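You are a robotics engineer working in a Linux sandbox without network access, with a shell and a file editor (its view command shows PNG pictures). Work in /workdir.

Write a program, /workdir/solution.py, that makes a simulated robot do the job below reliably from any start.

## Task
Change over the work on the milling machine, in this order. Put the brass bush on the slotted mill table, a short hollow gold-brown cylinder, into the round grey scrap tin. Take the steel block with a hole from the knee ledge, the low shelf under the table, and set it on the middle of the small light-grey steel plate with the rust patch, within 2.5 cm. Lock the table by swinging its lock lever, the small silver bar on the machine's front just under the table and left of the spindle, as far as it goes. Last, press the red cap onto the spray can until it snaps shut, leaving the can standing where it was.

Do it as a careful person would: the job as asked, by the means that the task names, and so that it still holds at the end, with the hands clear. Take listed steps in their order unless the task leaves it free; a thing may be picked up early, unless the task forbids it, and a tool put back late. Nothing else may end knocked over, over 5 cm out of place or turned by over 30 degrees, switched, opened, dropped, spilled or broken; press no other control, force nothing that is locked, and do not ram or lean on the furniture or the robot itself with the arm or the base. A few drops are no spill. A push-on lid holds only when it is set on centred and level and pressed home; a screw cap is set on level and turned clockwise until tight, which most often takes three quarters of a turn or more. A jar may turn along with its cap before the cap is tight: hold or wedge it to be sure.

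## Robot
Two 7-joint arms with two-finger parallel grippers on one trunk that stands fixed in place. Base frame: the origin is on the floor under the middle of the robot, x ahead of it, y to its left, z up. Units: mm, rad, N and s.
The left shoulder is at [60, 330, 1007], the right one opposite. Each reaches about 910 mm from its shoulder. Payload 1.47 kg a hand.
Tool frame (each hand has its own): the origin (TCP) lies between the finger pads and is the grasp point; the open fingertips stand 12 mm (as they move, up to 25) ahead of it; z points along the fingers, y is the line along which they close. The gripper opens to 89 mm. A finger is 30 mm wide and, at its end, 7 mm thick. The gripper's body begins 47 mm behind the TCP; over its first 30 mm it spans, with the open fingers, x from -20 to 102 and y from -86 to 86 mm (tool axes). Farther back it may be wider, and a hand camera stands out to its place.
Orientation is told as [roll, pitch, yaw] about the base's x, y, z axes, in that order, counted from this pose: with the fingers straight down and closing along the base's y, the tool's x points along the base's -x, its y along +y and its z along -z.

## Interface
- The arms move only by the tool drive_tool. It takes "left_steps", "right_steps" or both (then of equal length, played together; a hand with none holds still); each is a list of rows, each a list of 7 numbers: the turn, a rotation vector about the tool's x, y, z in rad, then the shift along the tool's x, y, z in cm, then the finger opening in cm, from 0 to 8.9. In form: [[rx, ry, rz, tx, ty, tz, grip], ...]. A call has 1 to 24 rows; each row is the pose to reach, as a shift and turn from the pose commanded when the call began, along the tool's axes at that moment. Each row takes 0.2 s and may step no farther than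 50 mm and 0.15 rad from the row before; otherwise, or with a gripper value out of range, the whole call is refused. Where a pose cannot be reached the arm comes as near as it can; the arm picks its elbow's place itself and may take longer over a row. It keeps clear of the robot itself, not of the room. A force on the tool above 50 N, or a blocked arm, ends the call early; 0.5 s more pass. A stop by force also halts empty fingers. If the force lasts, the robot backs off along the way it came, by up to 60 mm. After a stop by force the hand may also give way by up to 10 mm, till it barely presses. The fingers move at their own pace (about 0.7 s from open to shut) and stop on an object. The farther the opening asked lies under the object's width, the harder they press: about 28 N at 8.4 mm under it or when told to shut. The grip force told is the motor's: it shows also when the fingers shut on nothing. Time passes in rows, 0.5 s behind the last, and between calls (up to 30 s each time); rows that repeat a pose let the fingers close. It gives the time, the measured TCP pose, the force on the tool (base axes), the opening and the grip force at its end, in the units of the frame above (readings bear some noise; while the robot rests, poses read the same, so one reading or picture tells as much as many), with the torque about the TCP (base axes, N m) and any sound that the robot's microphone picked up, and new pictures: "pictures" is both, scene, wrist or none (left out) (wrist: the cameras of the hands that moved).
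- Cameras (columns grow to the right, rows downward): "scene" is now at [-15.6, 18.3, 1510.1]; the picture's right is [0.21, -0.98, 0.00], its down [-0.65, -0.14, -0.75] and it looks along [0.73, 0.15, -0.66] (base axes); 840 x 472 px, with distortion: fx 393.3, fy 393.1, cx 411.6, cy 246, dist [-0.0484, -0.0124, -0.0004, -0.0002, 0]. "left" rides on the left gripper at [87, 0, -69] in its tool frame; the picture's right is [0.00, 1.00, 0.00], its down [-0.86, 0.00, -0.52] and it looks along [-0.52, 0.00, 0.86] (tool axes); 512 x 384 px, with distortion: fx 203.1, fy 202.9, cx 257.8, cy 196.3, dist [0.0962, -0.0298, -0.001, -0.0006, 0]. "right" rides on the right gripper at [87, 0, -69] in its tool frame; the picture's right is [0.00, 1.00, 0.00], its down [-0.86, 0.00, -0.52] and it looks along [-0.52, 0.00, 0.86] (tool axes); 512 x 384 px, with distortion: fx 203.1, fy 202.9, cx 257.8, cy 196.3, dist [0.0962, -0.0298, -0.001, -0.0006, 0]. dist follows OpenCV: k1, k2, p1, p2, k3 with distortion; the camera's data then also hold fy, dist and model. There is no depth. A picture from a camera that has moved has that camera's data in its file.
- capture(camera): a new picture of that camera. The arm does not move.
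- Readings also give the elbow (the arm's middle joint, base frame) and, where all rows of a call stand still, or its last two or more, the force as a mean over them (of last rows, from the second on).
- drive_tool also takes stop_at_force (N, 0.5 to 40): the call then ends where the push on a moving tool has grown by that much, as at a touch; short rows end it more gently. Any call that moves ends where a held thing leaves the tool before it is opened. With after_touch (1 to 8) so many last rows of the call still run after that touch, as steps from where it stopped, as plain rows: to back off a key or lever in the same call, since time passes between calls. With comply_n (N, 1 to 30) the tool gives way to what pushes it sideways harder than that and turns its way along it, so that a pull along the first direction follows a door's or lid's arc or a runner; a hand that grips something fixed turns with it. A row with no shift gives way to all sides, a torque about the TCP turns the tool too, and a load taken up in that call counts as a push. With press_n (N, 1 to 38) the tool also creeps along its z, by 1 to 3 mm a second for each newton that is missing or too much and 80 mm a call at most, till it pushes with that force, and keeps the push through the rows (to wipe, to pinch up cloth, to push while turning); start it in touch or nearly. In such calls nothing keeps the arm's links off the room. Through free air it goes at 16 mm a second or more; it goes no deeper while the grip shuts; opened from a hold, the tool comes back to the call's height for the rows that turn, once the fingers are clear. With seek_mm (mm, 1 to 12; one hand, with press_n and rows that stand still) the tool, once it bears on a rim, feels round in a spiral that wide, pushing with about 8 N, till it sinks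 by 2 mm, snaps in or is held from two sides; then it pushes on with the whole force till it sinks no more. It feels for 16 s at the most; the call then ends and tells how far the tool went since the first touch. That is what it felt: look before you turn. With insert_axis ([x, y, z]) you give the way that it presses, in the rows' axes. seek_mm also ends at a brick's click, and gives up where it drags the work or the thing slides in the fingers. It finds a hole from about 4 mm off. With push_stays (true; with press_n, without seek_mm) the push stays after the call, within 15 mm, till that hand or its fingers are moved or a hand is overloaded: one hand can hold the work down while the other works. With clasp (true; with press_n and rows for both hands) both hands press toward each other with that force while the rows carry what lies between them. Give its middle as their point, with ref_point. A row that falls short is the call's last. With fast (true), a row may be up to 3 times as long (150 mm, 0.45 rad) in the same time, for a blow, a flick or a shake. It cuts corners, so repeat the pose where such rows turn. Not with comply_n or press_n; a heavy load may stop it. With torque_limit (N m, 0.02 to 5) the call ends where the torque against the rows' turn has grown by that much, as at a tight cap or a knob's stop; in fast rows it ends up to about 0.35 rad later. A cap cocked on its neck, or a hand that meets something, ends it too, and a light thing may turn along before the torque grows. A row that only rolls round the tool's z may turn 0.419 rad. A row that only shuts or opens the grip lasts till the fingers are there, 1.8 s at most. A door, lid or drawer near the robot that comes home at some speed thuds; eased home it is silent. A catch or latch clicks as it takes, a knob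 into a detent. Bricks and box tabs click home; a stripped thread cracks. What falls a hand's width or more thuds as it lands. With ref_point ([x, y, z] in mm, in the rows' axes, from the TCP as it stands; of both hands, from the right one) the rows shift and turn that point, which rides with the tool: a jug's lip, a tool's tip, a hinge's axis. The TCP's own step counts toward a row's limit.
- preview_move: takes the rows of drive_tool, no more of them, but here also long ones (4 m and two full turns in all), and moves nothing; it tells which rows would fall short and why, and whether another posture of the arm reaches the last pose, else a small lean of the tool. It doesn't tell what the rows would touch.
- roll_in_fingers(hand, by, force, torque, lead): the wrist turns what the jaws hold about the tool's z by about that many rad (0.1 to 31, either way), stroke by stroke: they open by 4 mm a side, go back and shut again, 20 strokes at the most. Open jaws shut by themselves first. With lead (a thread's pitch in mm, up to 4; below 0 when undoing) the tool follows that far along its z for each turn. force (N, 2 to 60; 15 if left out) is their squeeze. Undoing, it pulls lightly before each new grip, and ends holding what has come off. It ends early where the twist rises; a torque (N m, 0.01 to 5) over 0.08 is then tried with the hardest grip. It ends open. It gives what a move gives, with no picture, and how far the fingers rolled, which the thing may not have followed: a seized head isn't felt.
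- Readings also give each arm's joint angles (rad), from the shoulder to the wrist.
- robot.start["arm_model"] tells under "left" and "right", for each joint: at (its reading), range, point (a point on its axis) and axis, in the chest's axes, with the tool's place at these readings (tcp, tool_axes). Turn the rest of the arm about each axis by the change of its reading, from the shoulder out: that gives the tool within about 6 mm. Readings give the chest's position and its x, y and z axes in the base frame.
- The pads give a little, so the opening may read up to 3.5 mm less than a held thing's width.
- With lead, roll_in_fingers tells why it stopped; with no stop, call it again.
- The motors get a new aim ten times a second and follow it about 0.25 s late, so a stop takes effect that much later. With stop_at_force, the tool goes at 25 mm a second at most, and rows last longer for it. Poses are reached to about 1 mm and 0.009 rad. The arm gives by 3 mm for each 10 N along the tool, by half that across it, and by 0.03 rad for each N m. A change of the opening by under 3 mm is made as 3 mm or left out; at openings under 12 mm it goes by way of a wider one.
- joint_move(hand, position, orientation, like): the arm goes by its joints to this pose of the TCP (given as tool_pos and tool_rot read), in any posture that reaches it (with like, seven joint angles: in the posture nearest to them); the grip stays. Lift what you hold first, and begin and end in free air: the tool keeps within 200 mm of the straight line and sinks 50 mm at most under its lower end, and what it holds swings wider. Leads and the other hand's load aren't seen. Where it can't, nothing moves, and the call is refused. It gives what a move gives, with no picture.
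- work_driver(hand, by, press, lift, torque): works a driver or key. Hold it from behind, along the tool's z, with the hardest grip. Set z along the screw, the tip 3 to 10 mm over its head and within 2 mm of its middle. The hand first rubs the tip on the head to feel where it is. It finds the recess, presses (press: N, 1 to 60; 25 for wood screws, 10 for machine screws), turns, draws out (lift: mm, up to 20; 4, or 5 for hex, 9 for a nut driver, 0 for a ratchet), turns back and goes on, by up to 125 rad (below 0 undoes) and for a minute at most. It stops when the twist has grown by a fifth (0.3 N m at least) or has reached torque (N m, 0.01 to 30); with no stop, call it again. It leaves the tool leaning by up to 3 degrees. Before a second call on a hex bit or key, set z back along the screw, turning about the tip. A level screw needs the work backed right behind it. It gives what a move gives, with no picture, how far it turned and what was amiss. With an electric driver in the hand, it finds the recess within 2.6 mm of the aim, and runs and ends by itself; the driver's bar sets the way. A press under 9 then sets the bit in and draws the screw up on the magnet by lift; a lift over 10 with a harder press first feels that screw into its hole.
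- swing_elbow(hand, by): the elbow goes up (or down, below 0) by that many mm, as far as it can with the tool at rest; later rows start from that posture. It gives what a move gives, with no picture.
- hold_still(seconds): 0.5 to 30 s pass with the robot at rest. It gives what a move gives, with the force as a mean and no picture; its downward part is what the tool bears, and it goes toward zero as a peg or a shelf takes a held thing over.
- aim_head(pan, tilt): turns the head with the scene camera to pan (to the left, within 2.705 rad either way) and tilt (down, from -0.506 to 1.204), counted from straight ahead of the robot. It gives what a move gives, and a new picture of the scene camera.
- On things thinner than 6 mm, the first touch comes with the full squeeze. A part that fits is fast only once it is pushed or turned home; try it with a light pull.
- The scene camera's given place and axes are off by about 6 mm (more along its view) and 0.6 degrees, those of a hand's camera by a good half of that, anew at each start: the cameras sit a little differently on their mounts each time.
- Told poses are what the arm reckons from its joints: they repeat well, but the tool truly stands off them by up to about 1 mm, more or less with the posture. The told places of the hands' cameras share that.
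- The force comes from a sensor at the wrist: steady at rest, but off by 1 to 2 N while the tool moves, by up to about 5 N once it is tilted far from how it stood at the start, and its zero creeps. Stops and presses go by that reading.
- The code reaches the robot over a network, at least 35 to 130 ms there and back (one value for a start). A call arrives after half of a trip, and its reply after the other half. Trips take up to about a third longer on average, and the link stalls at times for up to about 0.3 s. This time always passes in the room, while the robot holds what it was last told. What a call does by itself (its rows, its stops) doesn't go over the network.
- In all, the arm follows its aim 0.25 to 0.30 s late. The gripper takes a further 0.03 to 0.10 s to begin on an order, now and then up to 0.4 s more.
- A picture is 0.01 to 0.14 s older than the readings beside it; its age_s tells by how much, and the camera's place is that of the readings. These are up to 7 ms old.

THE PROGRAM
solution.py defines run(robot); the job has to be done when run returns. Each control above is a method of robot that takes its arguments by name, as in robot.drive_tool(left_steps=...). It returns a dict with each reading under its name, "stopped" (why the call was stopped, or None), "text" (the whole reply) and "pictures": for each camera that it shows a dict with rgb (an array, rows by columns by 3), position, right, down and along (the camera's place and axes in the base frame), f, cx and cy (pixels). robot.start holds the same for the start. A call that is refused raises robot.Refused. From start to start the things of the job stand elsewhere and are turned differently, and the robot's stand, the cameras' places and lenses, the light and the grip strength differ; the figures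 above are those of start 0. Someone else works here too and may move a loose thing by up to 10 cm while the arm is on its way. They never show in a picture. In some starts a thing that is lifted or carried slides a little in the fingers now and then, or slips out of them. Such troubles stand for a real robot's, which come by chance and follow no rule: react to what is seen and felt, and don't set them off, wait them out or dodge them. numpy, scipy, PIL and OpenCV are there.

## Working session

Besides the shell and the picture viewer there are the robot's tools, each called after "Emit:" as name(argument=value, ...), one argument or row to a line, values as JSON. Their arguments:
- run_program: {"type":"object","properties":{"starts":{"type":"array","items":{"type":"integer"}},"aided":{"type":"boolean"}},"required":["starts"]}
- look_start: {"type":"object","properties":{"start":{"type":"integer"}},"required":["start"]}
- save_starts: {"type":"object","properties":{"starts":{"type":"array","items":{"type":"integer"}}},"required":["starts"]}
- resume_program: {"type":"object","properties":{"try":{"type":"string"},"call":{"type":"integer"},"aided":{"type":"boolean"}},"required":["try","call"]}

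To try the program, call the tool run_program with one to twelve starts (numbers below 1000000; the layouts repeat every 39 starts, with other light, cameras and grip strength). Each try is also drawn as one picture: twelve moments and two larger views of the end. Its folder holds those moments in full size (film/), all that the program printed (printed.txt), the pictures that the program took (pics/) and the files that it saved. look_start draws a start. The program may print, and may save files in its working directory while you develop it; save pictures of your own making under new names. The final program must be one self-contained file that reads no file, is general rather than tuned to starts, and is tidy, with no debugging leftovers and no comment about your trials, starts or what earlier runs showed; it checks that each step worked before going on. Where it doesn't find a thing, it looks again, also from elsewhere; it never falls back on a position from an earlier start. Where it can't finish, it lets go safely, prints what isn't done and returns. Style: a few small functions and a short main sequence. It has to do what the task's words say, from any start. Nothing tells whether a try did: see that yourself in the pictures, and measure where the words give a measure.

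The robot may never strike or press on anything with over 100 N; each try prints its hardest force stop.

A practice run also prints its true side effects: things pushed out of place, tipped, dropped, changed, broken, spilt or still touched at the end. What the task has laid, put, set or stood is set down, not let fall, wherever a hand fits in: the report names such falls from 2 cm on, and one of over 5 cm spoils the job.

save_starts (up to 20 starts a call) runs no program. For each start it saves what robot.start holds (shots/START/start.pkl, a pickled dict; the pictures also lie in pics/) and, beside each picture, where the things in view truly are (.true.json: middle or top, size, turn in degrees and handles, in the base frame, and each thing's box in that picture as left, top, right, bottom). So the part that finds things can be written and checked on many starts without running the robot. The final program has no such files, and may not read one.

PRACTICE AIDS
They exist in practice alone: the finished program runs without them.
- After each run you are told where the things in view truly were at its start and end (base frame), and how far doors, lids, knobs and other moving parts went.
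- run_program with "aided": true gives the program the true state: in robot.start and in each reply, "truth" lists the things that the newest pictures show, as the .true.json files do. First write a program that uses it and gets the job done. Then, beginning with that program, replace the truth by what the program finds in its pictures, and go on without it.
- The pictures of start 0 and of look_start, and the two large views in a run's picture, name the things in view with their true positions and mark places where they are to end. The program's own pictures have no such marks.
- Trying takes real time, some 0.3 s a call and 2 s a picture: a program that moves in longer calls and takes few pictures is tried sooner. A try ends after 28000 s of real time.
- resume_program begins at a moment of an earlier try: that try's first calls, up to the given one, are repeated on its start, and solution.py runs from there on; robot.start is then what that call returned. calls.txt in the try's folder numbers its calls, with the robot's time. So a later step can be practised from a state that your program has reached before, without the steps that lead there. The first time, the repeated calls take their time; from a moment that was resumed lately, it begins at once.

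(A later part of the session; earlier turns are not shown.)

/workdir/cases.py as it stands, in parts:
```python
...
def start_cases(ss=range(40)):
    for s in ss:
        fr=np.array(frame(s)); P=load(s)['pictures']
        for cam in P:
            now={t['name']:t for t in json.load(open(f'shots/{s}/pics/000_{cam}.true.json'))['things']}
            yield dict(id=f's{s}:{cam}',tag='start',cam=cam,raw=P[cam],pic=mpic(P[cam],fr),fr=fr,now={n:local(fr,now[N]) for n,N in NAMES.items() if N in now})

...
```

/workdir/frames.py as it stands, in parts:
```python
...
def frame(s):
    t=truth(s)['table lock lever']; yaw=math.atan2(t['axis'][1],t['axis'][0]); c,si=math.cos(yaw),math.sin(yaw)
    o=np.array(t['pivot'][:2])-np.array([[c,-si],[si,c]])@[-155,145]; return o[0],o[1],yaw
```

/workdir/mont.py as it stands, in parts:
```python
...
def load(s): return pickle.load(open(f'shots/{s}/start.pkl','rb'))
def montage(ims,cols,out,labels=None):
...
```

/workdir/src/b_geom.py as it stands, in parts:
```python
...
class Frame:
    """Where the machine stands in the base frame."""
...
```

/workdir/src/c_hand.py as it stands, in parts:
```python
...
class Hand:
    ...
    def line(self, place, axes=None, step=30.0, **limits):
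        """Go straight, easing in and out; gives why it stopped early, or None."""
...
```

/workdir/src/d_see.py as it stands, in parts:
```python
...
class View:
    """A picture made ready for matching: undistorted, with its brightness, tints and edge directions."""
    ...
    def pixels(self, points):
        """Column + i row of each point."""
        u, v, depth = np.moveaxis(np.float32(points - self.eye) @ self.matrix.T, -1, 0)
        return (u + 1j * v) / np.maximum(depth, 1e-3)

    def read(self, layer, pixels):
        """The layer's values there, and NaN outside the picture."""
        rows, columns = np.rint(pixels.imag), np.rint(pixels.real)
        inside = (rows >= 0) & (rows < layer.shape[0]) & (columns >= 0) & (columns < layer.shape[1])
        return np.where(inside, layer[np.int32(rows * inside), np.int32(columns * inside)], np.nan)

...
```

```bash
cd /workdir && cat src/e_steps.py dev/aid.py
```

```text
# ---------------------------------------------------------------- carrying

@dataclass
class Errand:
    """How a thing is taken and set down on its target."""
    thing: str
    target: str
    depth: float        # of the grip under the thing's top
    gape: float         # of the fingers on the way to it
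    release: float      # of the fingers to let go
    tilts: tuple        # of the hand in degrees, best first
    carry: float        # height of the thing's top on the way
    rest: float         # height of its top over the target's when it is down
    stand_off: float    # from where the camera sees the target past the thing
    views: tuple        # from where to look for both


BUSH = Errand("bush", "tin", 8, 70, 47, (15, 22, 30, 38), 1062, -3, 25, (RIGHT, LEFT, FAR_LEFT, MIDDLE))
BLOCK = Errand("block", "plate", 9, 62, 62, (35, 45, 55, 63, 72), 1030, 36, 60, (LEFT, LEDGE, LEDGE_RIGHT, MIDDLE))
CAP = Errand("cap", "can", 14, OPEN, OPEN, (42, 50, 34, 58), 1162, 15, 95, (RIGHT, FAR_RIGHT, MIDDLE, LEFT))


def view_routes(place):
    best = 55 if place[2] > 1000 else 40
    for heading, tilt in itertools.product((0, -0.4, 0.4, -0.8, 0.8), (best, best - 10, best - 20, best + 10)):
        yield 8 * abs(heading) + abs(best - tilt) / 4, [(np.array(place, float), aim(heading, math.radians(tilt)), OPEN)]


def survey(job, errand):
    """Look from one place after another till the thing and its target have both been seen."""
    missing = {errand.thing, errand.target}
    for place in errand.views:
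        hand, _ = begin_best(job.hands, lambda hand: view_routes(place), job.boxes())
        hand.grip(OPEN)
        missing -= job.scan(hand)
        if not missing:
            return
    raise Failed("did not find the " + " and the ".join(sorted(missing)))


def way_in(place, height):
    """Corners of the way from the porch to a place: across the table, or down past its edge."""
    if place[2] > TABLE_Z:
        return [np.array([PORCH_X, place[1], height]), np.array([place[0], place[1], height]), place]
    return [np.array([PORCH_X, SHAFT_Y, height]), np.array([PORCH_X, SHAFT_Y, place[2]]), place]


def level(direction):
    return direction - UP * direction[2]


def put_routes(job, hand, errand, axes, hold):
    """Routes (look, above, down, clear) that keep the thing level; hold is its top's middle in the tool frame."""
    goal, width = job.seen[errand.target][:3] + UP * errand.rest, KINDS[errand.thing].width
    for off in (0, -0.5, 0.5):
        turn = aim(hand.bearing(goal) + off, math.acos(-axes[2, 2]))
        down = goal - turn @ hold
        above = down + UP * (errand.carry - goal[2])
        look = above - errand.stand_off * about_z(hand.bearing(goal) + off)[:, 0]
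        clear = down + UP * max(60, CLEAR_Z - down[2])
        yield 4 * abs(off), [(look, turn, width), (above, turn, width),
                             (down, turn, errand.release), (clear, turn, errand.release)]


def fetch_routes(job, hand, errand):
    """Routes from the porch to the hover (third pose), the grasp, up to carrying height and on to the target."""
    spot, kind = job.seen[errand.thing], KINDS[errand.thing]
    offs = np.arange(-3, 4) * 0.3
    if kind.period:
        offs = wrap(spot[3] - hand.bearing(spot), kind.period) + np.array([-1, 0, 1]) * kind.period
    for (rank, tilt), off in itertools.product(enumerate(errand.tilts), offs):
        axes = aim(hand.bearing(spot) + off, math.radians(tilt))
        hold = errand.depth * axes[2] + [0, 0, tips_ahead(kind.width) - 13]
        grasp = spot[:3] - axes @ hold
        height = grasp[2] + errand.carry - spot[2]
        route = [(place, axes, errand.gape)
                 for place in way_in(grasp + 58 * UP - 35 * level(axes[:, 2]), height + 25) + [grasp]]
        route += [(place, axes, kind.width) for place in way_in(grasp + 18 * UP, height)[::-1]]
        if spot[2] > TABLE_Z:
            route[-1] = route[-2]
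        for extra, rest in put_routes(job, hand, errand, axes, hold):
            yield 1.5 * rank + 4 * abs(off) + extra, route + rest


def fetch(job, errand):
    """Take the thing, looking at it afresh from just above, and lift it; gives the hand."""
    hand, route = begin_best(job.hands, lambda hand: fetch_routes(job, hand, errand), job.boxes(errand))
    hand.grip(errand.gape)
    hand.follow(route[1:3])
    for _ in range(ATTEMPTS):
        moved = job.look(hand, errand.thing)
        route = best_from_here(hand, [(price, route[2:]) for price, route in fetch_routes(job, hand, errand)],
                               job.boxes(errand))
        hand.follow(route[:1])
        if moved < 12:
            break
    hand.follow(route[1:2], stop_at_force=8)
    width = hand.grip(0)
    if not 0.7 < width / KINDS[errand.thing].width < 1.1:
        hand.grip(errand.gape)
        raise Failed(f"the fingers shut to {width:.0f} mm, not on the {errand.thing}")
    hand.trail = []
    hand.follow(route[2:5])
    return hand


def lower(job, hand, errand):
    """Carry the held thing over its target, looking at both afresh, and lower it till it bears."""
    hold = job.in_hand(hand, errand)
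    for _ in range(ATTEMPTS):
        route = best_from_here(hand, list(put_routes(job, hand, errand, hand.axes, hold)), job.boxes(errand))
        hand.follow(route[:1])
        if job.look(hand, errand.target) < 12:
            break
    hold = job.in_hand(hand, errand)
    _, above, (down, axes, _), _ = next(put_routes(job, hand, errand, hand.axes, hold))[1]
    hand.follow([above])
    touched = hand.line(down - 20 * UP, axes, step=5, stop_at_force=3)
    if not touched or not hand.holding or hand.place[2] > down[2] + 16:
        raise Failed(f"the {errand.thing} did not come to rest on the {errand.target}")


def let_go(hand, opening):
    hand.grip(opening)
    hand.line(hand.place + 60 * UP, step=15)


def withdraw(hand):
    """Rise above the things on the table; from under it, come out to the porch first."""
    place = hand.place
    corners = way_in(place, max(place[2], CLEAR_Z))
    for corner in corners[1:2] if place[2] > TABLE_Z else corners[1::-1]:
        hand.move(corner)


def recover(hand):
    """After a mishap: set what is still held back where it came from, and get clear."""
    if hand.holding and hand.trail:
        (place, axes), *back = hand.trail
        for pose in back[::-1]:
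            hand.line(*pose)
        hand.line(place - 8 * UP, axes, step=5, stop_at_force=4)
    if hand.holding:
        let_go(hand, min(hand.read("gripper_width") + 20, OPEN))
    withdraw(hand)


# ---------------------------------------------------------------- the four steps

def set_down(job, errand, within):
    """Bring a thing to the middle of its target, unless it is there, and see that it stays."""
    survey(job, errand)
    hand = fetch(job, errand)
    lower(job, hand, errand)
    let_go(hand, errand.release)
    job.look(hand, errand.target)
    job.look(hand, errand.thing)
    if np.linalg.norm((job.seen[errand.thing] - job.seen[errand.target])[:2]) > within:
        raise Failed(f"the {errand.thing} is off the middle of the {errand.target}")
    withdraw(hand)


def scrap_bush(job):
    set_down(job, BUSH, within=25)


def set_block(job):
    set_down(job, BLOCK, within=14)


def lever_strokes(pivot, axes):
    """TCP places for two strokes of the shut fingers: down on the bar while it goes lightly, then,
    for leverage where it gets stiff, with their side against its very end."""
    def stroke(angles, reach, finger):
        return [pivot + Rotation.from_rotvec([angle, 0, 0]).apply([-14, -reach, 4.5]) - axes @ finger
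                for angle in angles]
    return stroke(np.linspace(-0.2, 0.88, 7), 50, [-15, -7, 13]), stroke((0.8, LEVER_TRAVEL), 61, [-1, -9, 13])


def lever_routes(pivot):
    for heading, tilt in itertools.product((0, -0.3, 0.3), (74, 66)):
        axes = aim(heading, math.radians(tilt))
        light, stiff = lever_strokes(pivot, axes)
        places = way_in(light[0] - [75, 0, 0], 1060) + light[::3] + stiff
        yield 10 * abs(heading) + (74 - tilt) / 4, [(place, axes, 0) for place in places]


def push_home(hand, way, firm, most):
    """Push harder bit by bit, straight along way, till a firm push gains no more ground; then ease off."""
    free = hand.force
    for _ in range(45):
        before, push = hand.place, free - hand.force
        stopped = hand.line(before + 3.3 * way - 0.3 * (push - (push @ way) * way))
        push = free - hand.force
        if stopped or push @ way > most or (push @ way > firm and (hand.place - before) @ way < 0.2):
            break
    hand.line(hand.place - 0.6 * push)


def lock_table(job):
    """Swing the lever round till it gives no more, and see that it stands at its stop."""
    hand, route = begin_best(job.hands, lambda hand: lever_routes(LEVER_PIVOT), job.boxes())
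    hand.grip(0)
    hand.follow(route[1:3])
    axes = route[0][1]
    light, stiff = lever_strokes(job.see_lever(hand)[0], axes)
    hand.move(light[0], axes, stop_at_force=8)
    beside = stiff[0] - [0, 12, 0]
    for place in [*light[1:], beside + 14 * UP, beside]:
        hand.line(place, axes)
    push_home(hand, np.array([0, 0.92, -0.39]), firm=33, most=43)
    hand.line(beside, axes)
    hand.move(route[2][0], axes)
    if job.see_lever(hand)[1] < LEVER_TRAVEL - 0.07:
        raise Failed("the lever is short of its stop")
    withdraw(hand)


def cap_can(job):
    """Set the cap on the can, whose dome centres it, and press till it snaps."""
    survey(job, CAP)
    hand = fetch(job, CAP)
    hand.heard = ""
    lower(job, hand, CAP)
    for _ in range(12):
        if "snap" in hand.heard or hand.force[2] > 32 or hand.line(hand.place - 4 * UP, step=2):
            break
    if "snap" not in hand.heard:
        raise Failed("the cap did not snap shut")
    hand.line(hand.place + UP * 0.7 * hand.force[2], step=4)
    let_go(hand, OPEN)
    job.look(hand, "cap")
    withdraw(hand)


def attempt(job, step):
    """Try a step a few times, starting from a fresh look each time; tells whether it worked."""
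    for _ in range(ATTEMPTS):
        try:
            step(job)
            return True
        except (Failed, job.robot.Refused) as trouble:
            print(f"{step.__name__}: {trouble}")
            for hand in job.hands:
                if not hand.parked:
                    recover(hand)
    return False


def run(robot):
    steps = [(scrap_bush, "bush into the tin"), (set_block, "block onto the plate"),
             (lock_table, "lock the table"), (cap_can, "cap onto the can")]
    job = Job(robot)
    while steps and attempt(job, steps[0][0]):
        steps.pop(0)
    job.park()
    print("Not done: " + "; ".join(words for _, words in steps) if steps else "All done.")


import pickle,types
NAMES=dict(bush='blind bush',tin='scrap tin',block='half-chamfered steel block',plate='steel plate',cap='lid',can='penetrating oil can',lever='table lock lever')
K=types.SimpleNamespace
KINDS=dict(bush=K(width=42,height=45,period=0),tin=K(width=86,height=60,period=0),block=K(width=42,height=36,period=math.pi/2),plate=K(width=100,height=16,period=math.pi),cap=K(width=66,height=46,period=0),can=K(width=66,height=161,period=0))
LOG=[]
def things(rep):
    t=rep['truth']; return {x['name']:x for x in (t['things'] if isinstance(t,dict) else t)}
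class Job:
    def __init__(s,robot):
        s.robot=robot; s.reply=robot.start; s.truth=things(robot.start); s.seen={}
        t=s.truth['table lock lever']; yaw=math.atan2(t['axis'][1],t['axis'][0]); o=np.array(t['pivot'])-about_z(yaw)@LEVER_PIVOT
        s.frame=Frame(o[0],o[1],yaw); s.hands=[Hand(s,n) for n in('left','right')]; s.fr=(o[0],o[1],yaw); s.log('start',robot.start)
    def log(s,tag,rep):
        now=things(rep); s.truth.update(now)
        for cam,p in rep['pictures'].items():
            q={k:v for k,v in p.items() if k!='rgb'}; q['png']=cv2.imencode('.png',p['rgb'])[1]
            LOG.append(dict(tag=tag,cam=cam,pic=q,frame=s.fr,now=now,all=dict(s.truth),rep={k:v for k,v in s.reply.items() if k not in('pictures','truth','text')},prior=dict(s.seen)))
        if rep['pictures']: pickle.dump(LOG,open('log.pkl','wb'))
    def get(s,k):
        t=s.truth[NAMES[k]]; p=s.frame.point(np.array(t['centre'],float)); return np.array([p[0],p[1],t['foot_top_z'][1],math.radians(t['yaw'])-s.frame.yaw])
    def boxes(s,errand=None):
        return MACHINE+[(p[0],p[0],p[1],p[1],p[2]-KINDS[k].height,p[2],KINDS[k].width/2) for k,p in s.seen.items() if k!='plate' and not(errand and (k==errand.thing or k==errand.target))]+([(s.seen['can'][0],)*2+(s.seen['can'][1],)*2+(940,1066,33)] if errand is CAP else [])
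    def park(s):
        for h in s.hands: h.park()
    def scan(s,h):
        rep=s.robot.capture(camera=h.name); s.log('scan',rep); found=set(); now=things(rep); y=h.place[1]
        for k in KINDS:
            if NAMES[k] in now and abs(s.get(k)[1]-y)<260 and (s.get(k)[2]<900)==(h.place[2]<1000): s.seen[k]=s.get(k); found.add(k)
        return found
    def look(s,h,k):
        s.log('look '+k,s.robot.capture(camera=h.name)); old=s.seen[k]; s.seen[k]=s.get(k); d=np.linalg.norm((s.seen[k]-old)[:3])
        if 12<d<105 and (k in('tin','plate','can') or abs(old[2]-s.seen[k][2])<3): print('look',k,np.round(old,1),np.round(s.seen[k],1),s.truth[NAMES[k]]['tilt'],'t',s.reply['clock'])
        return d
    def in_hand(s,h,e):
        s.log('held '+e.thing,s.robot.capture(camera=h.name))
        if not s.reply['pictures'] and type(s.robot).__name__=='Fake': return e.depth*h.axes[2]+[0,0,tips_ahead(KINDS[e.thing].width)-13]
        hold=(s.get(e.thing)[:3]-h.place)@h.axes; off=hold-e.depth*h.axes[2]-[0,0,tips_ahead(KINDS[e.thing].width)-13]
        if np.linalg.norm(off)>3.5: print(h.name,'held',e.thing,off.round(1),'tilt',s.truth[NAMES[e.thing]]['tilt'],'w',h.read('gripper_width'))
        return hold
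    def see_lever(s,h):
        s.log('lever',s.robot.capture(camera=h.name)); return LEVER_PIVOT,math.radians(s.truth[NAMES['lever']]['now'])
```

```bash
cd /workdir && cat cases.py ev.py show.py ds.py frames.py mont.py tab.py; cat mka.sh
```

```text
import math,numpy as np,json,pickle,functools
from ds import *; from mont import load; from frames import frame
NAMES=dict(bush='blind bush',tin='scrap tin',block='half-chamfered steel block',plate='steel plate',cap='lid',can='penetrating oil can')
def local(fr,t):
    c,s=math.cos(fr[2]),math.sin(fr[2]); d=np.array(t['centre'][:2])-fr[:2]
    return np.array([c*d[0]+s*d[1],-s*d[0]+c*d[1],t['foot_top_z'][1],math.radians(t['yaw'])-fr[2]])
def mpic(p,fr):
    c,s=math.cos(fr[2]),math.sin(fr[2]); R=np.array([[c,-s,0],[s,c,0],[0,0,1]]); q=dict(p)
    q['position']=(np.array(p['position'])-[fr[0],fr[1],0])@R
    for k in('right','down','along'): q[k]=np.array(p[k])@R
    return q
def cases(pat='runs/01[06]_start*'):
    for k,L in logs(pat).items():
        for i,e in enumerate(L):
            if e['tag']=='start': continue
            fr=np.array(e['frame'])
            yield dict(id=f'{k}:{i}',run=k,tag=e['tag'],cam=e['cam'],raw=pic(e),pic=mpic(pic(e),fr),fr=fr,e=e,
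               now={n:local(fr,e['now'][N]) for n,N in NAMES.items() if N in e['now']},all={n:local(fr,e['all'][N]) for n,N in NAMES.items() if N in e['all']})
def start_cases(ss=range(40)):
    for s in ss:
        fr=np.array(frame(s)); P=load(s)['pictures']
        for cam in P:
            now={t['name']:t for t in json.load(open(f'shots/{s}/pics/000_{cam}.true.json'))['things']}
            yield dict(id=f's{s}:{cam}',tag='start',cam=cam,raw=P[cam],pic=mpic(P[cam],fr),fr=fr,now={n:local(fr,now[N]) for n,N in NAMES.items() if N in now})

import types,os
from scipy.spatial.transform import Rotation
def fakehand(rep,cam,frame):
    return types.SimpleNamespace(place=frame.point(np.array(rep[cam+'_tool_pos'])),axes=frame.axes.T@Rotation.from_euler('xyz',rep[cam+'_tool_rot']).as_matrix()@np.diag([-1.,1,-1]))
def calibrated(pat,ns):
    """cases with 'err' (eye error in the machine frame) and 'hand'"""
    cal=pickle.load(open('v/cal.pkl','rb')) if os.path.exists('v/cal.pkl') else {}
    for k,L in logs(pat).items():
        for e in L[:3]:
            if e['cam']!='scene' and (k,e['cam']) not in cal:
                F=ns['Frame'](*e['frame']); cal[k,e['cam']]=ns['camera_error'](ns['View'](pic(e),F),fakehand(e['rep'],e['cam'],F))
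    pickle.dump(cal,open('v/cal.pkl','wb'))
    for c in cases(pat):
        if c['cam']=='scene': continue
        c['hand']=fakehand(c['e']['rep'],c['cam'],ns['Frame'](*c['fr'])); c['err']=c['hand'].axes@cal[c['run'],c['cam']]; c['prior']=c['e']['prior']; c['rep']=c['e']['rep']; del c['e']
        yield c
import sys,time,multiprocessing as mp,pickle
exec(open('src/a_head.py').read()+open('src/b_geom.py').read()+open('src/d_see.py').read())
cv2.setNumThreads(1)
from cases import calibrated
cases=lambda pat:calibrated(pat,globals())
pat=sys.argv[1]; names=sys.argv[2].split(',')
def one(c):
    v=View(c['raw'],Frame(*c['fr']),c['err']); out=[]
    for n in names:
        if c['tag']=='scan' or c['tag']=='look '+n:
            t=time.time(); p,f=find(v,KINDS[n]); T=c['all'].get(n)
            vis=n in c['now'] and np.linalg.norm(T[:3]-v.eye)<470 and abs(T[1]-v.eye[1])<260 and 0<v.pixels(T[:3]).imag<600
            out.append((c['id'].replace('start',''),c['tag'],n,p,f,T,vis,time.time()-t))
    return out
if __name__=='__main__':
    C=[{k:c[k] for k in('id','tag','raw','fr','now','all','err')} for c in cases(pat) if c['cam']!='scene' and (c['tag']=='scan' or c['tag'][5:] in names and c['tag'][:4]=='look')]
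    with mp.Pool(2) as P: R=sum(P.map(one,C,4),[])
    pickle.dump(R,open('v/ev.pkl','wb'))
    for n in names:
      for tag in('scan','look '+n):
        good=[];bad=[];E=[];tt=[]
        for i,tg,m,p,f,T,vis,t in R:
            if m!=n or tg!=tag: continue
            tt.append(t)
            if p is not None and T is not None and np.linalg.norm((p-T)[:2])<(14 if tag=='scan' else 6) and abs(p[2]-T[2])<(20 if tag=='scan' else 6):
                d=p-T; d[3]+=np.pi/2*(n=='plate'); d[3]=np.degrees(wrap(d[3],KINDS[n].period)) if KINDS[n].period else 0
                if vis: good.append((round(float(f),2),i)); E.append(d)
            else: bad.append((round(float(f),2),i,'MISS' if vis else ''))
        if not tt: continue
        print(f'{tag:10}{n:6} n={len(good)} t={np.mean(tt):.1f} fit',np.percentile([g[0] for g in good] or [0],[10,50]).round(2),sorted(good)[:2],'| err mean',np.mean(E,0).round(1),'max',np.abs(E).max(0).round(1) if E else '')
        if bad: print('      false',sorted(bad)[::-1][:3],'misses',[b[:2] for b in bad if b[2]][:8])
import sys,pickle
exec(open('src/a_head.py').read()+open('src/b_geom.py').read()+open('src/d_see.py').read())
from cases import calibrated
cases=lambda pat:calibrated(pat,globals()); from mont import montage
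import glob
ims=[]
for a in sys.argv[1:]:
    run,i,n=a.split(':'); run=glob.glob('runs/'+run.replace('_','_start'))[0]
    c=[c for c in cases(run) if c['id'].endswith(':'+i)][0]; v=View(c['raw'],Frame(*c['fr']),c['err']); k=KINDS[n]; p,f=find(v,k); T=c['all'].get(n)
    P=c['raw']; lens=np.array([[P["f"],0,P["cx"]],[0,P["fy"],P["cy"]],[0,0,1]])
    im=cv2.remap(P['rgb'],*cv2.initUndistortRectifyMap(lens,np.array(P['dist']),None,np.diag([2,2,1])@lens,(1024,768),5),cv2.INTER_CUBIC)
    for q,col in ((T,(0,255,0)),(p,(255,0,255))):
        if q is None: continue
        if q is T and n=='plate': q=q+[0,0,0,np.pi/2]
        for s in v.pixels(k.placed(v,q[None],np.vstack(k.lines)))[0]: cv2.circle(im,(int(s[0].real),int(s[0].imag)),1,col,-1)
    u=v.pixels(p[:3]); x=int(np.clip(u.real-190,0,644)); y=int(np.clip(u.imag-170,0,388)); ims.append(im[y:y+380,x:x+380])
    np.set_printoptions(suppress=True); print(a,c['tag'],p.round(1),round(float(f),2),'true',None if T is None else T.round(1),'tint',np.round(list(k.tint_fits(v,p[None])),2).ravel(),'edge',np.round([v.edge_fit(k.placed(v,p[None],l)) for l in k.lines],2).ravel())
montage(ims,5,'v/a.png',sys.argv[1:])
import pickle,glob,cv2,numpy as np
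def logs(pat='runs/01[06]_start*'):
    out={}
    for d in sorted(glob.glob(pat)):
        try: L=pickle.load(open(d+'/log.pkl','rb'))
        except Exception as e: continue
        out[d.split('/')[-1]]=L
    return out
def pic(e):
    p=dict(e['pic']); p['rgb']=cv2.imdecode(p.pop('png'),1); return p
if __name__=='__main__':
    for k,L in logs().items(): print(k,len(L),[e['tag'] for e in L])
from tab import truth
import numpy as np, math
def frame(s):
    t=truth(s)['table lock lever']; yaw=math.atan2(t['axis'][1],t['axis'][0]); c,si=math.cos(yaw),math.sin(yaw)
    o=np.array(t['pivot'][:2])-np.array([[c,-si],[si,c]])@[-155,145]; return o[0],o[1],yaw
import pickle,sys,cv2,numpy as np
def load(s): return pickle.load(open(f'shots/{s}/start.pkl','rb'))
def montage(ims,cols,out,labels=None):
    h=max(i.shape[0] for i in ims); w=max(i.shape[1] for i in ims)
    rows=(len(ims)+cols-1)//cols
    M=np.zeros((rows*h,cols*w,3),np.uint8)
    for k,i in enumerate(ims):
        i=i.copy()
        if labels: cv2.putText(i,str(labels[k]),(4,18),0,0.6,(255,255,0),2)
        M[k//cols*h:k//cols*h+i.shape[0],k%cols*w:k%cols*w+i.shape[1]]=i
    cv2.imwrite(out,M[...,::-1])
if __name__=='__main__':
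    cam=sys.argv[1]; ss=[int(a) for a in sys.argv[3:]]
    montage([load(s)['pictures'][cam]['rgb'] for s in ss],2 if cam=='scene' else 3,sys.argv[2],ss)
import json,pickle,glob
import numpy as np
def truth(s):
    d={}
    for c in ('scene','left','right'):
        for t in json.load(open(f'shots/{s}/pics/000_{c}.true.json'))['things']:
            d.setdefault(t['name'],t)
    return d
if __name__=='__main__':
    names=set()
    for s in range(40):
        names|=set(truth(s))
    print(names)
    for n in sorted(names):
        print('==',n)
        for s in range(40):
            t=truth(s).get(n)
            if t is None: print(s,None); continue
            if n in('mains switch','speed dial','quill lock lever','quill') and s>3: continue
            print(s,*[t[k] for k in ('centre','size','yaw','foot_top_z','handles','axis','pivot','now','shut_open') if k in t])
cat src/a_head.py src/b_geom.py src/c_hand.py dev/aid.py src/e_steps.py > solution.py
```

View /workdir/start0/pics/000_scene.png

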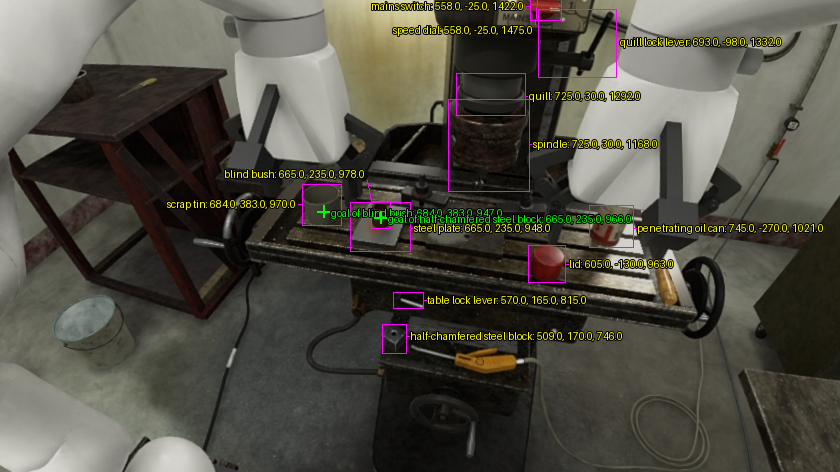

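```bash
cd /workdir && python -c "
from mont import *
montage([load(s)['pictures']['scene']['rgb'] for s in (1,7,20,12)],2,'v/a.png',[1,7,20,12])
montage([load(s)['pictures'][c]['rgb'] for s in (1,7,20) for c in ('left','right')],3,'v/b.png',[f'{s}{c}' for s in (1,7,20) for c in 'lr'])
from frames import frame
import numpy as np
for s in range(40): 
    r=load(s); print(s,np.round(frame(s),2),r['head pan, tilt'],r['left_tool_pos'],r['right_tool_pos'])
"
```

```text
0 [725.  30.   0.] [0.209, 0.726] [331.6, 207.6, 1267.1] [303.5, -102.4, 1278.5]
1 [725.  30.   0.] [0.157, 0.749] [262.4, 185.2, 1314.8] [382.0, -85.1, 1212.6]
2 [725.  30.   0.] [-0.056, 0.726] [350.1, 175.7, 1271.2] [305.6, -93.4, 1281.0]
3 [675.  80.   0.] [0.068, 0.857] [274.3, 165.6, 1284.2] [310.3, -81.8, 1237.6]
4 [775.  30.   0.] [0.18, 0.667] [332.5, 206.9, 1247.4] [313.5, -65.7, 1248.1]
5 [775.  30.   0.] [-0.147, 0.754] [354.7, 166.2, 1241.0] [310.9, -77.4, 1252.3]
6 [775.  30.   0.] [-0.04, 0.616] [272.3, 169.1, 1290.2] [376.0, -108.8, 1212.6]
7 [ 569.07 -527.13   -0.79] [-0.433, 0.642] [318.5, -27.4, 1212.6] [261.2, -382.6, 1293.0]
8 [725.  30.   0.] [0.11, 0.864] [335.8, 201.0, 1258.2] [313.8, -67.1, 1270.3]
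9 [725.  80.   0.] [0.295, 0.654] [331.8, 207.2, 1235.7] [385.8, -66.3, 1213.7]
10 [725.  30.   0.] [0.253, 0.785] [275.8, 164.0, 1320.1] [311.6, -76.3, 1239.1]
11 [725.  80.   0.] [0.248, 0.648] [258.1, 188.2, 1297.6] [319.3, -34.0, 1245.8]
12 [725.  30.   0.] [0.143, 0.881] [286.6, 142.9, 1290.1] [305.5, -99.2, 1277.6]
13 [725.  30.   0.] [0.129, 0.911] [291.3, 132.6, 1284.8] [312.7, -70.6, 1263.2]
14 [725.  30.   0.] [0.134, 0.812] [243.8, 559.5, 1282.2] [374.5, -115.0, 1213.5]
15 [725.  30.   0.] [0.138, 0.661] [246.0, 557.1, 1299.2] [381.7, -87.5, 1212.7]
16 [725.  30.   0.] [0.089, 0.609] [332.0, 206.7, 1260.1] [378.1, -100.5, 1212.4]
17 [675.  80.   0.] [0.255, 0.654] [258.1, 190.0, 1331.1] [311.8, -73.8, 1282.9]
18 [675.  80.   0.] [0.204, 0.649] [220.8, 576.4, 1243.3] [319.6, -21.7, 1212.5]
19 [675.  80.   0.] [0.18, 0.829] [295.8, 256.9, 1235.2] [387.4, -55.9, 1211.8]
20 [ 534.07 -491.13   -0.79] [-0.7, 0.759] [320.0, -9.8, 1211.9] [269.5, -375.5, 1283.3]
21 [725.  30.   0.] [0.154, 0.829] [341.9, 191.4, 1277.3] [316.6, -50.6, 1235.7]
22 [625.  30.   0.] [0.016, 0.826] [264.0, 181.5, 1307.7] [307.4, -88.6, 1288.7]
23 [825.  30.   0.] [0.283, 0.593] [346.5, 182.5, 1257.0] [383.6, -79.7, 1212.8]
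24 [725.  80.   0.] [0.216, 0.888] [330.0, 211.4, 1267.5] [386.3, -65.3, 1212.6]
25 [725.  30.   0.] [0.094, 0.815] [279.3, 156.6, 1324.9] [362.9, -146.6, 1213.4]
26 [725.  80.   0.] [0.284, 0.681] [229.0, 570.1, 1288.0] [318.9, -31.3, 1270.9]
27 [725.  30.   0.] [0.168, 0.691] [344.1, 185.7, 1248.5] [309.0, -86.5, 1281.5]
28 [725.  80.   0.] [0.082, 0.744] [296.4, 256.1, 1271.5] [318.9, -31.4, 1212.9]
29 [725.  30.   0.] [0.188, 0.803] [320.2, 224.9, 1287.0] [313.6, -66.8, 1268.9]
30 [725.  80.   0.] [-0.087, 0.75] [305.5, 244.8, 1212.5] [314.0, -63.3, 1235.7]
31 [775.  80.   0.] [0.201, 0.565] [259.9, 187.1, 1293.5] [308.0, -85.1, 1286.4]
32 [675.  30.   0.] [-0.127, 0.733] [312.7, 237.0, 1277.8] [369.2, -130.8, 1240.4]
33 [725.  30.   0.] [-0.077, 0.59] [273.1, 167.5, 1303.5] [310.1, -79.6, 1276.5]
34 [775.  30.   0.] [-0.162, 0.766] [338.4, 196.9, 1247.2] [360.9, -152.2, 1212.7]
35 [775.  30.   0.] [0.194, 0.73] [318.3, 636.1, 1213.3] [302.3, -106.6, 1269.2]
36 [725.  30.   0.] [0.047, 0.785] [270.5, 170.8, 1308.1] [308.5, -83.4, 1264.9]
37 [675.  30.   0.] [-0.054, 0.817] [351.4, 172.5, 1235.3] [382.3, -83.2, 1212.5]
38 [675.  30.   0.] [-0.112, 0.747] [338.9, 196.0, 1268.8] [380.7, -91.8, 1212.7]
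39 [725.  30.   0.] [0.216, 0.691] [276.9, 161.2, 1325.8] [305.3, -98.2, 1258.4]
```

View /workdir/v/a.png

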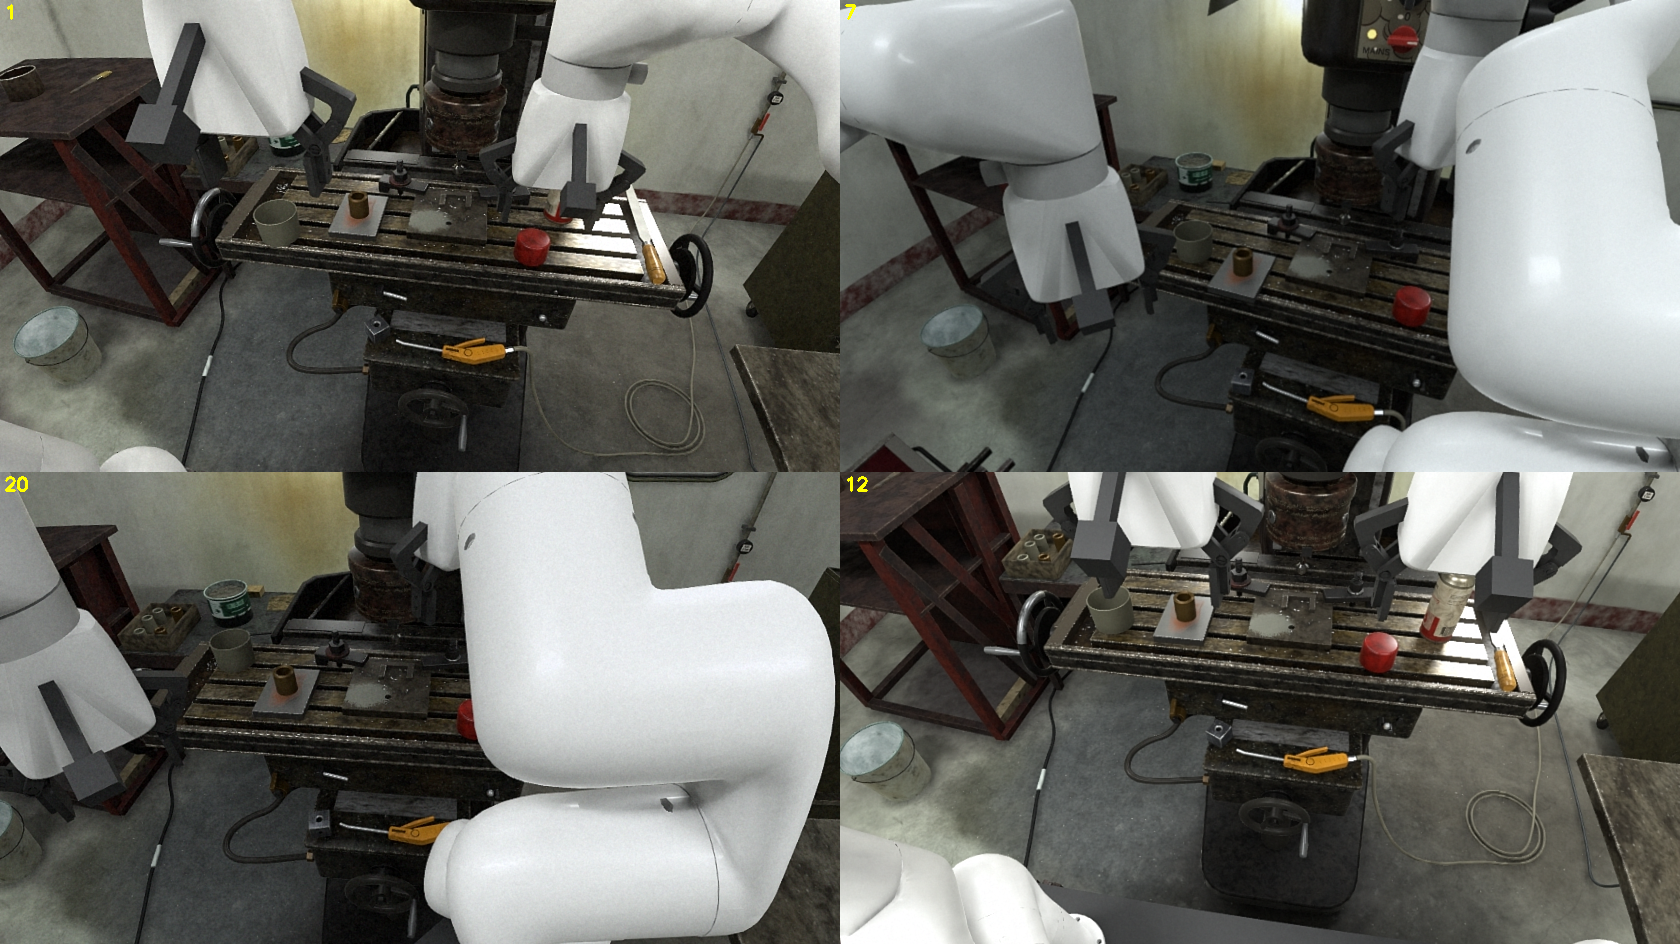

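View /workdir/v/b.png

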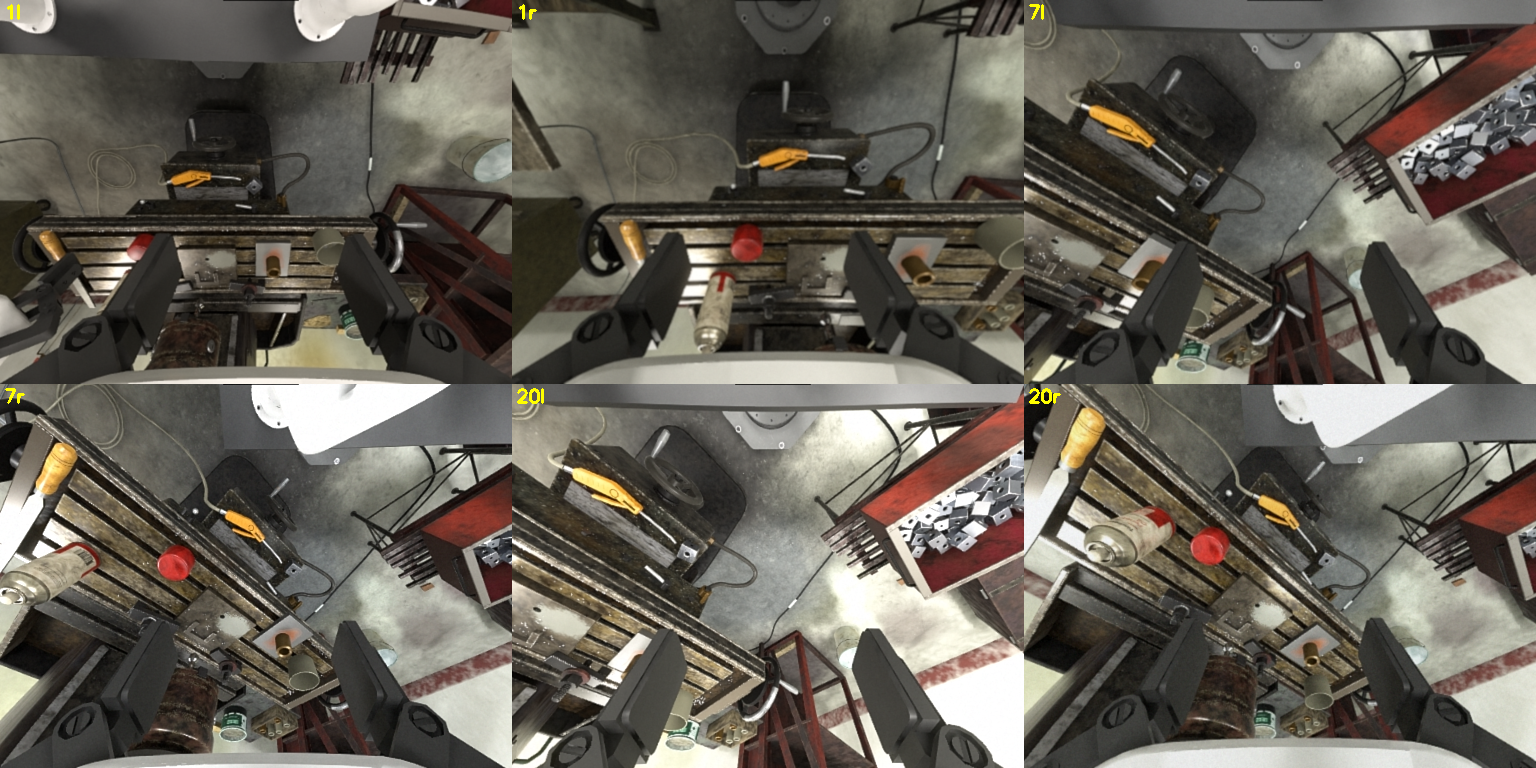

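```bash
cd /workdir && cat > ortho.py <<'E'
import sys
exec(open('src/a_head.py').read()+open('src/b_geom.py').read()+open('src/d_see.py').read())
from cases import *
from mont import montage
xs=np.arange(-320,180,1.0); ys=np.arange(620,-560,-1.0)
X,Y=np.meshgrid(xs[::-1],ys,indexing='ij')
acc={z:[] for z in (940,815,728)}
for c in start_cases(range(0,40,2)):
    if c['cam']=='scene': continue
    v=View(c['raw'],Frame(*c['fr']))
    for z in acc:
        L=v.read(v.light,v.pixels(np.stack([X,Y,np.full_like(X,z)],-1))); acc[z].append(np.float16(L-np.nanmedian(v.light)))
ims=[]
for z in acc:
    m=np.nanmedian(np.array(acc[z],np.float32),0); im=np.uint8(np.clip((np.nan_to_num(m)+1.5)*90,0,255)); im=np.dstack([im]*3)
    for y in range(-500,601,100): cv2.putText(im,str(y),(620-y-12,12),0,0.4,(255,255,0),1); cv2.line(im,(620-y,14),(620-y,22),(255,255,0))
    for x in range(-300,180,50): cv2.putText(im,str(x),(12,179-x+4),0,0.4,(255,255,0),1); cv2.line(im,(0,179-x),(10,179-x),(255,255,0))
    ims.append(im if z==940 else im[250:])
cv2.imwrite('v/a.png',np.vstack(ims)[...,::-1])
E
export OMP_NUM_THREADS=1; time python ortho.py 2>&1 | tail -3
```

```text
real	0m10.318s
user	0m9.098s
sys	0m0.937s
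```

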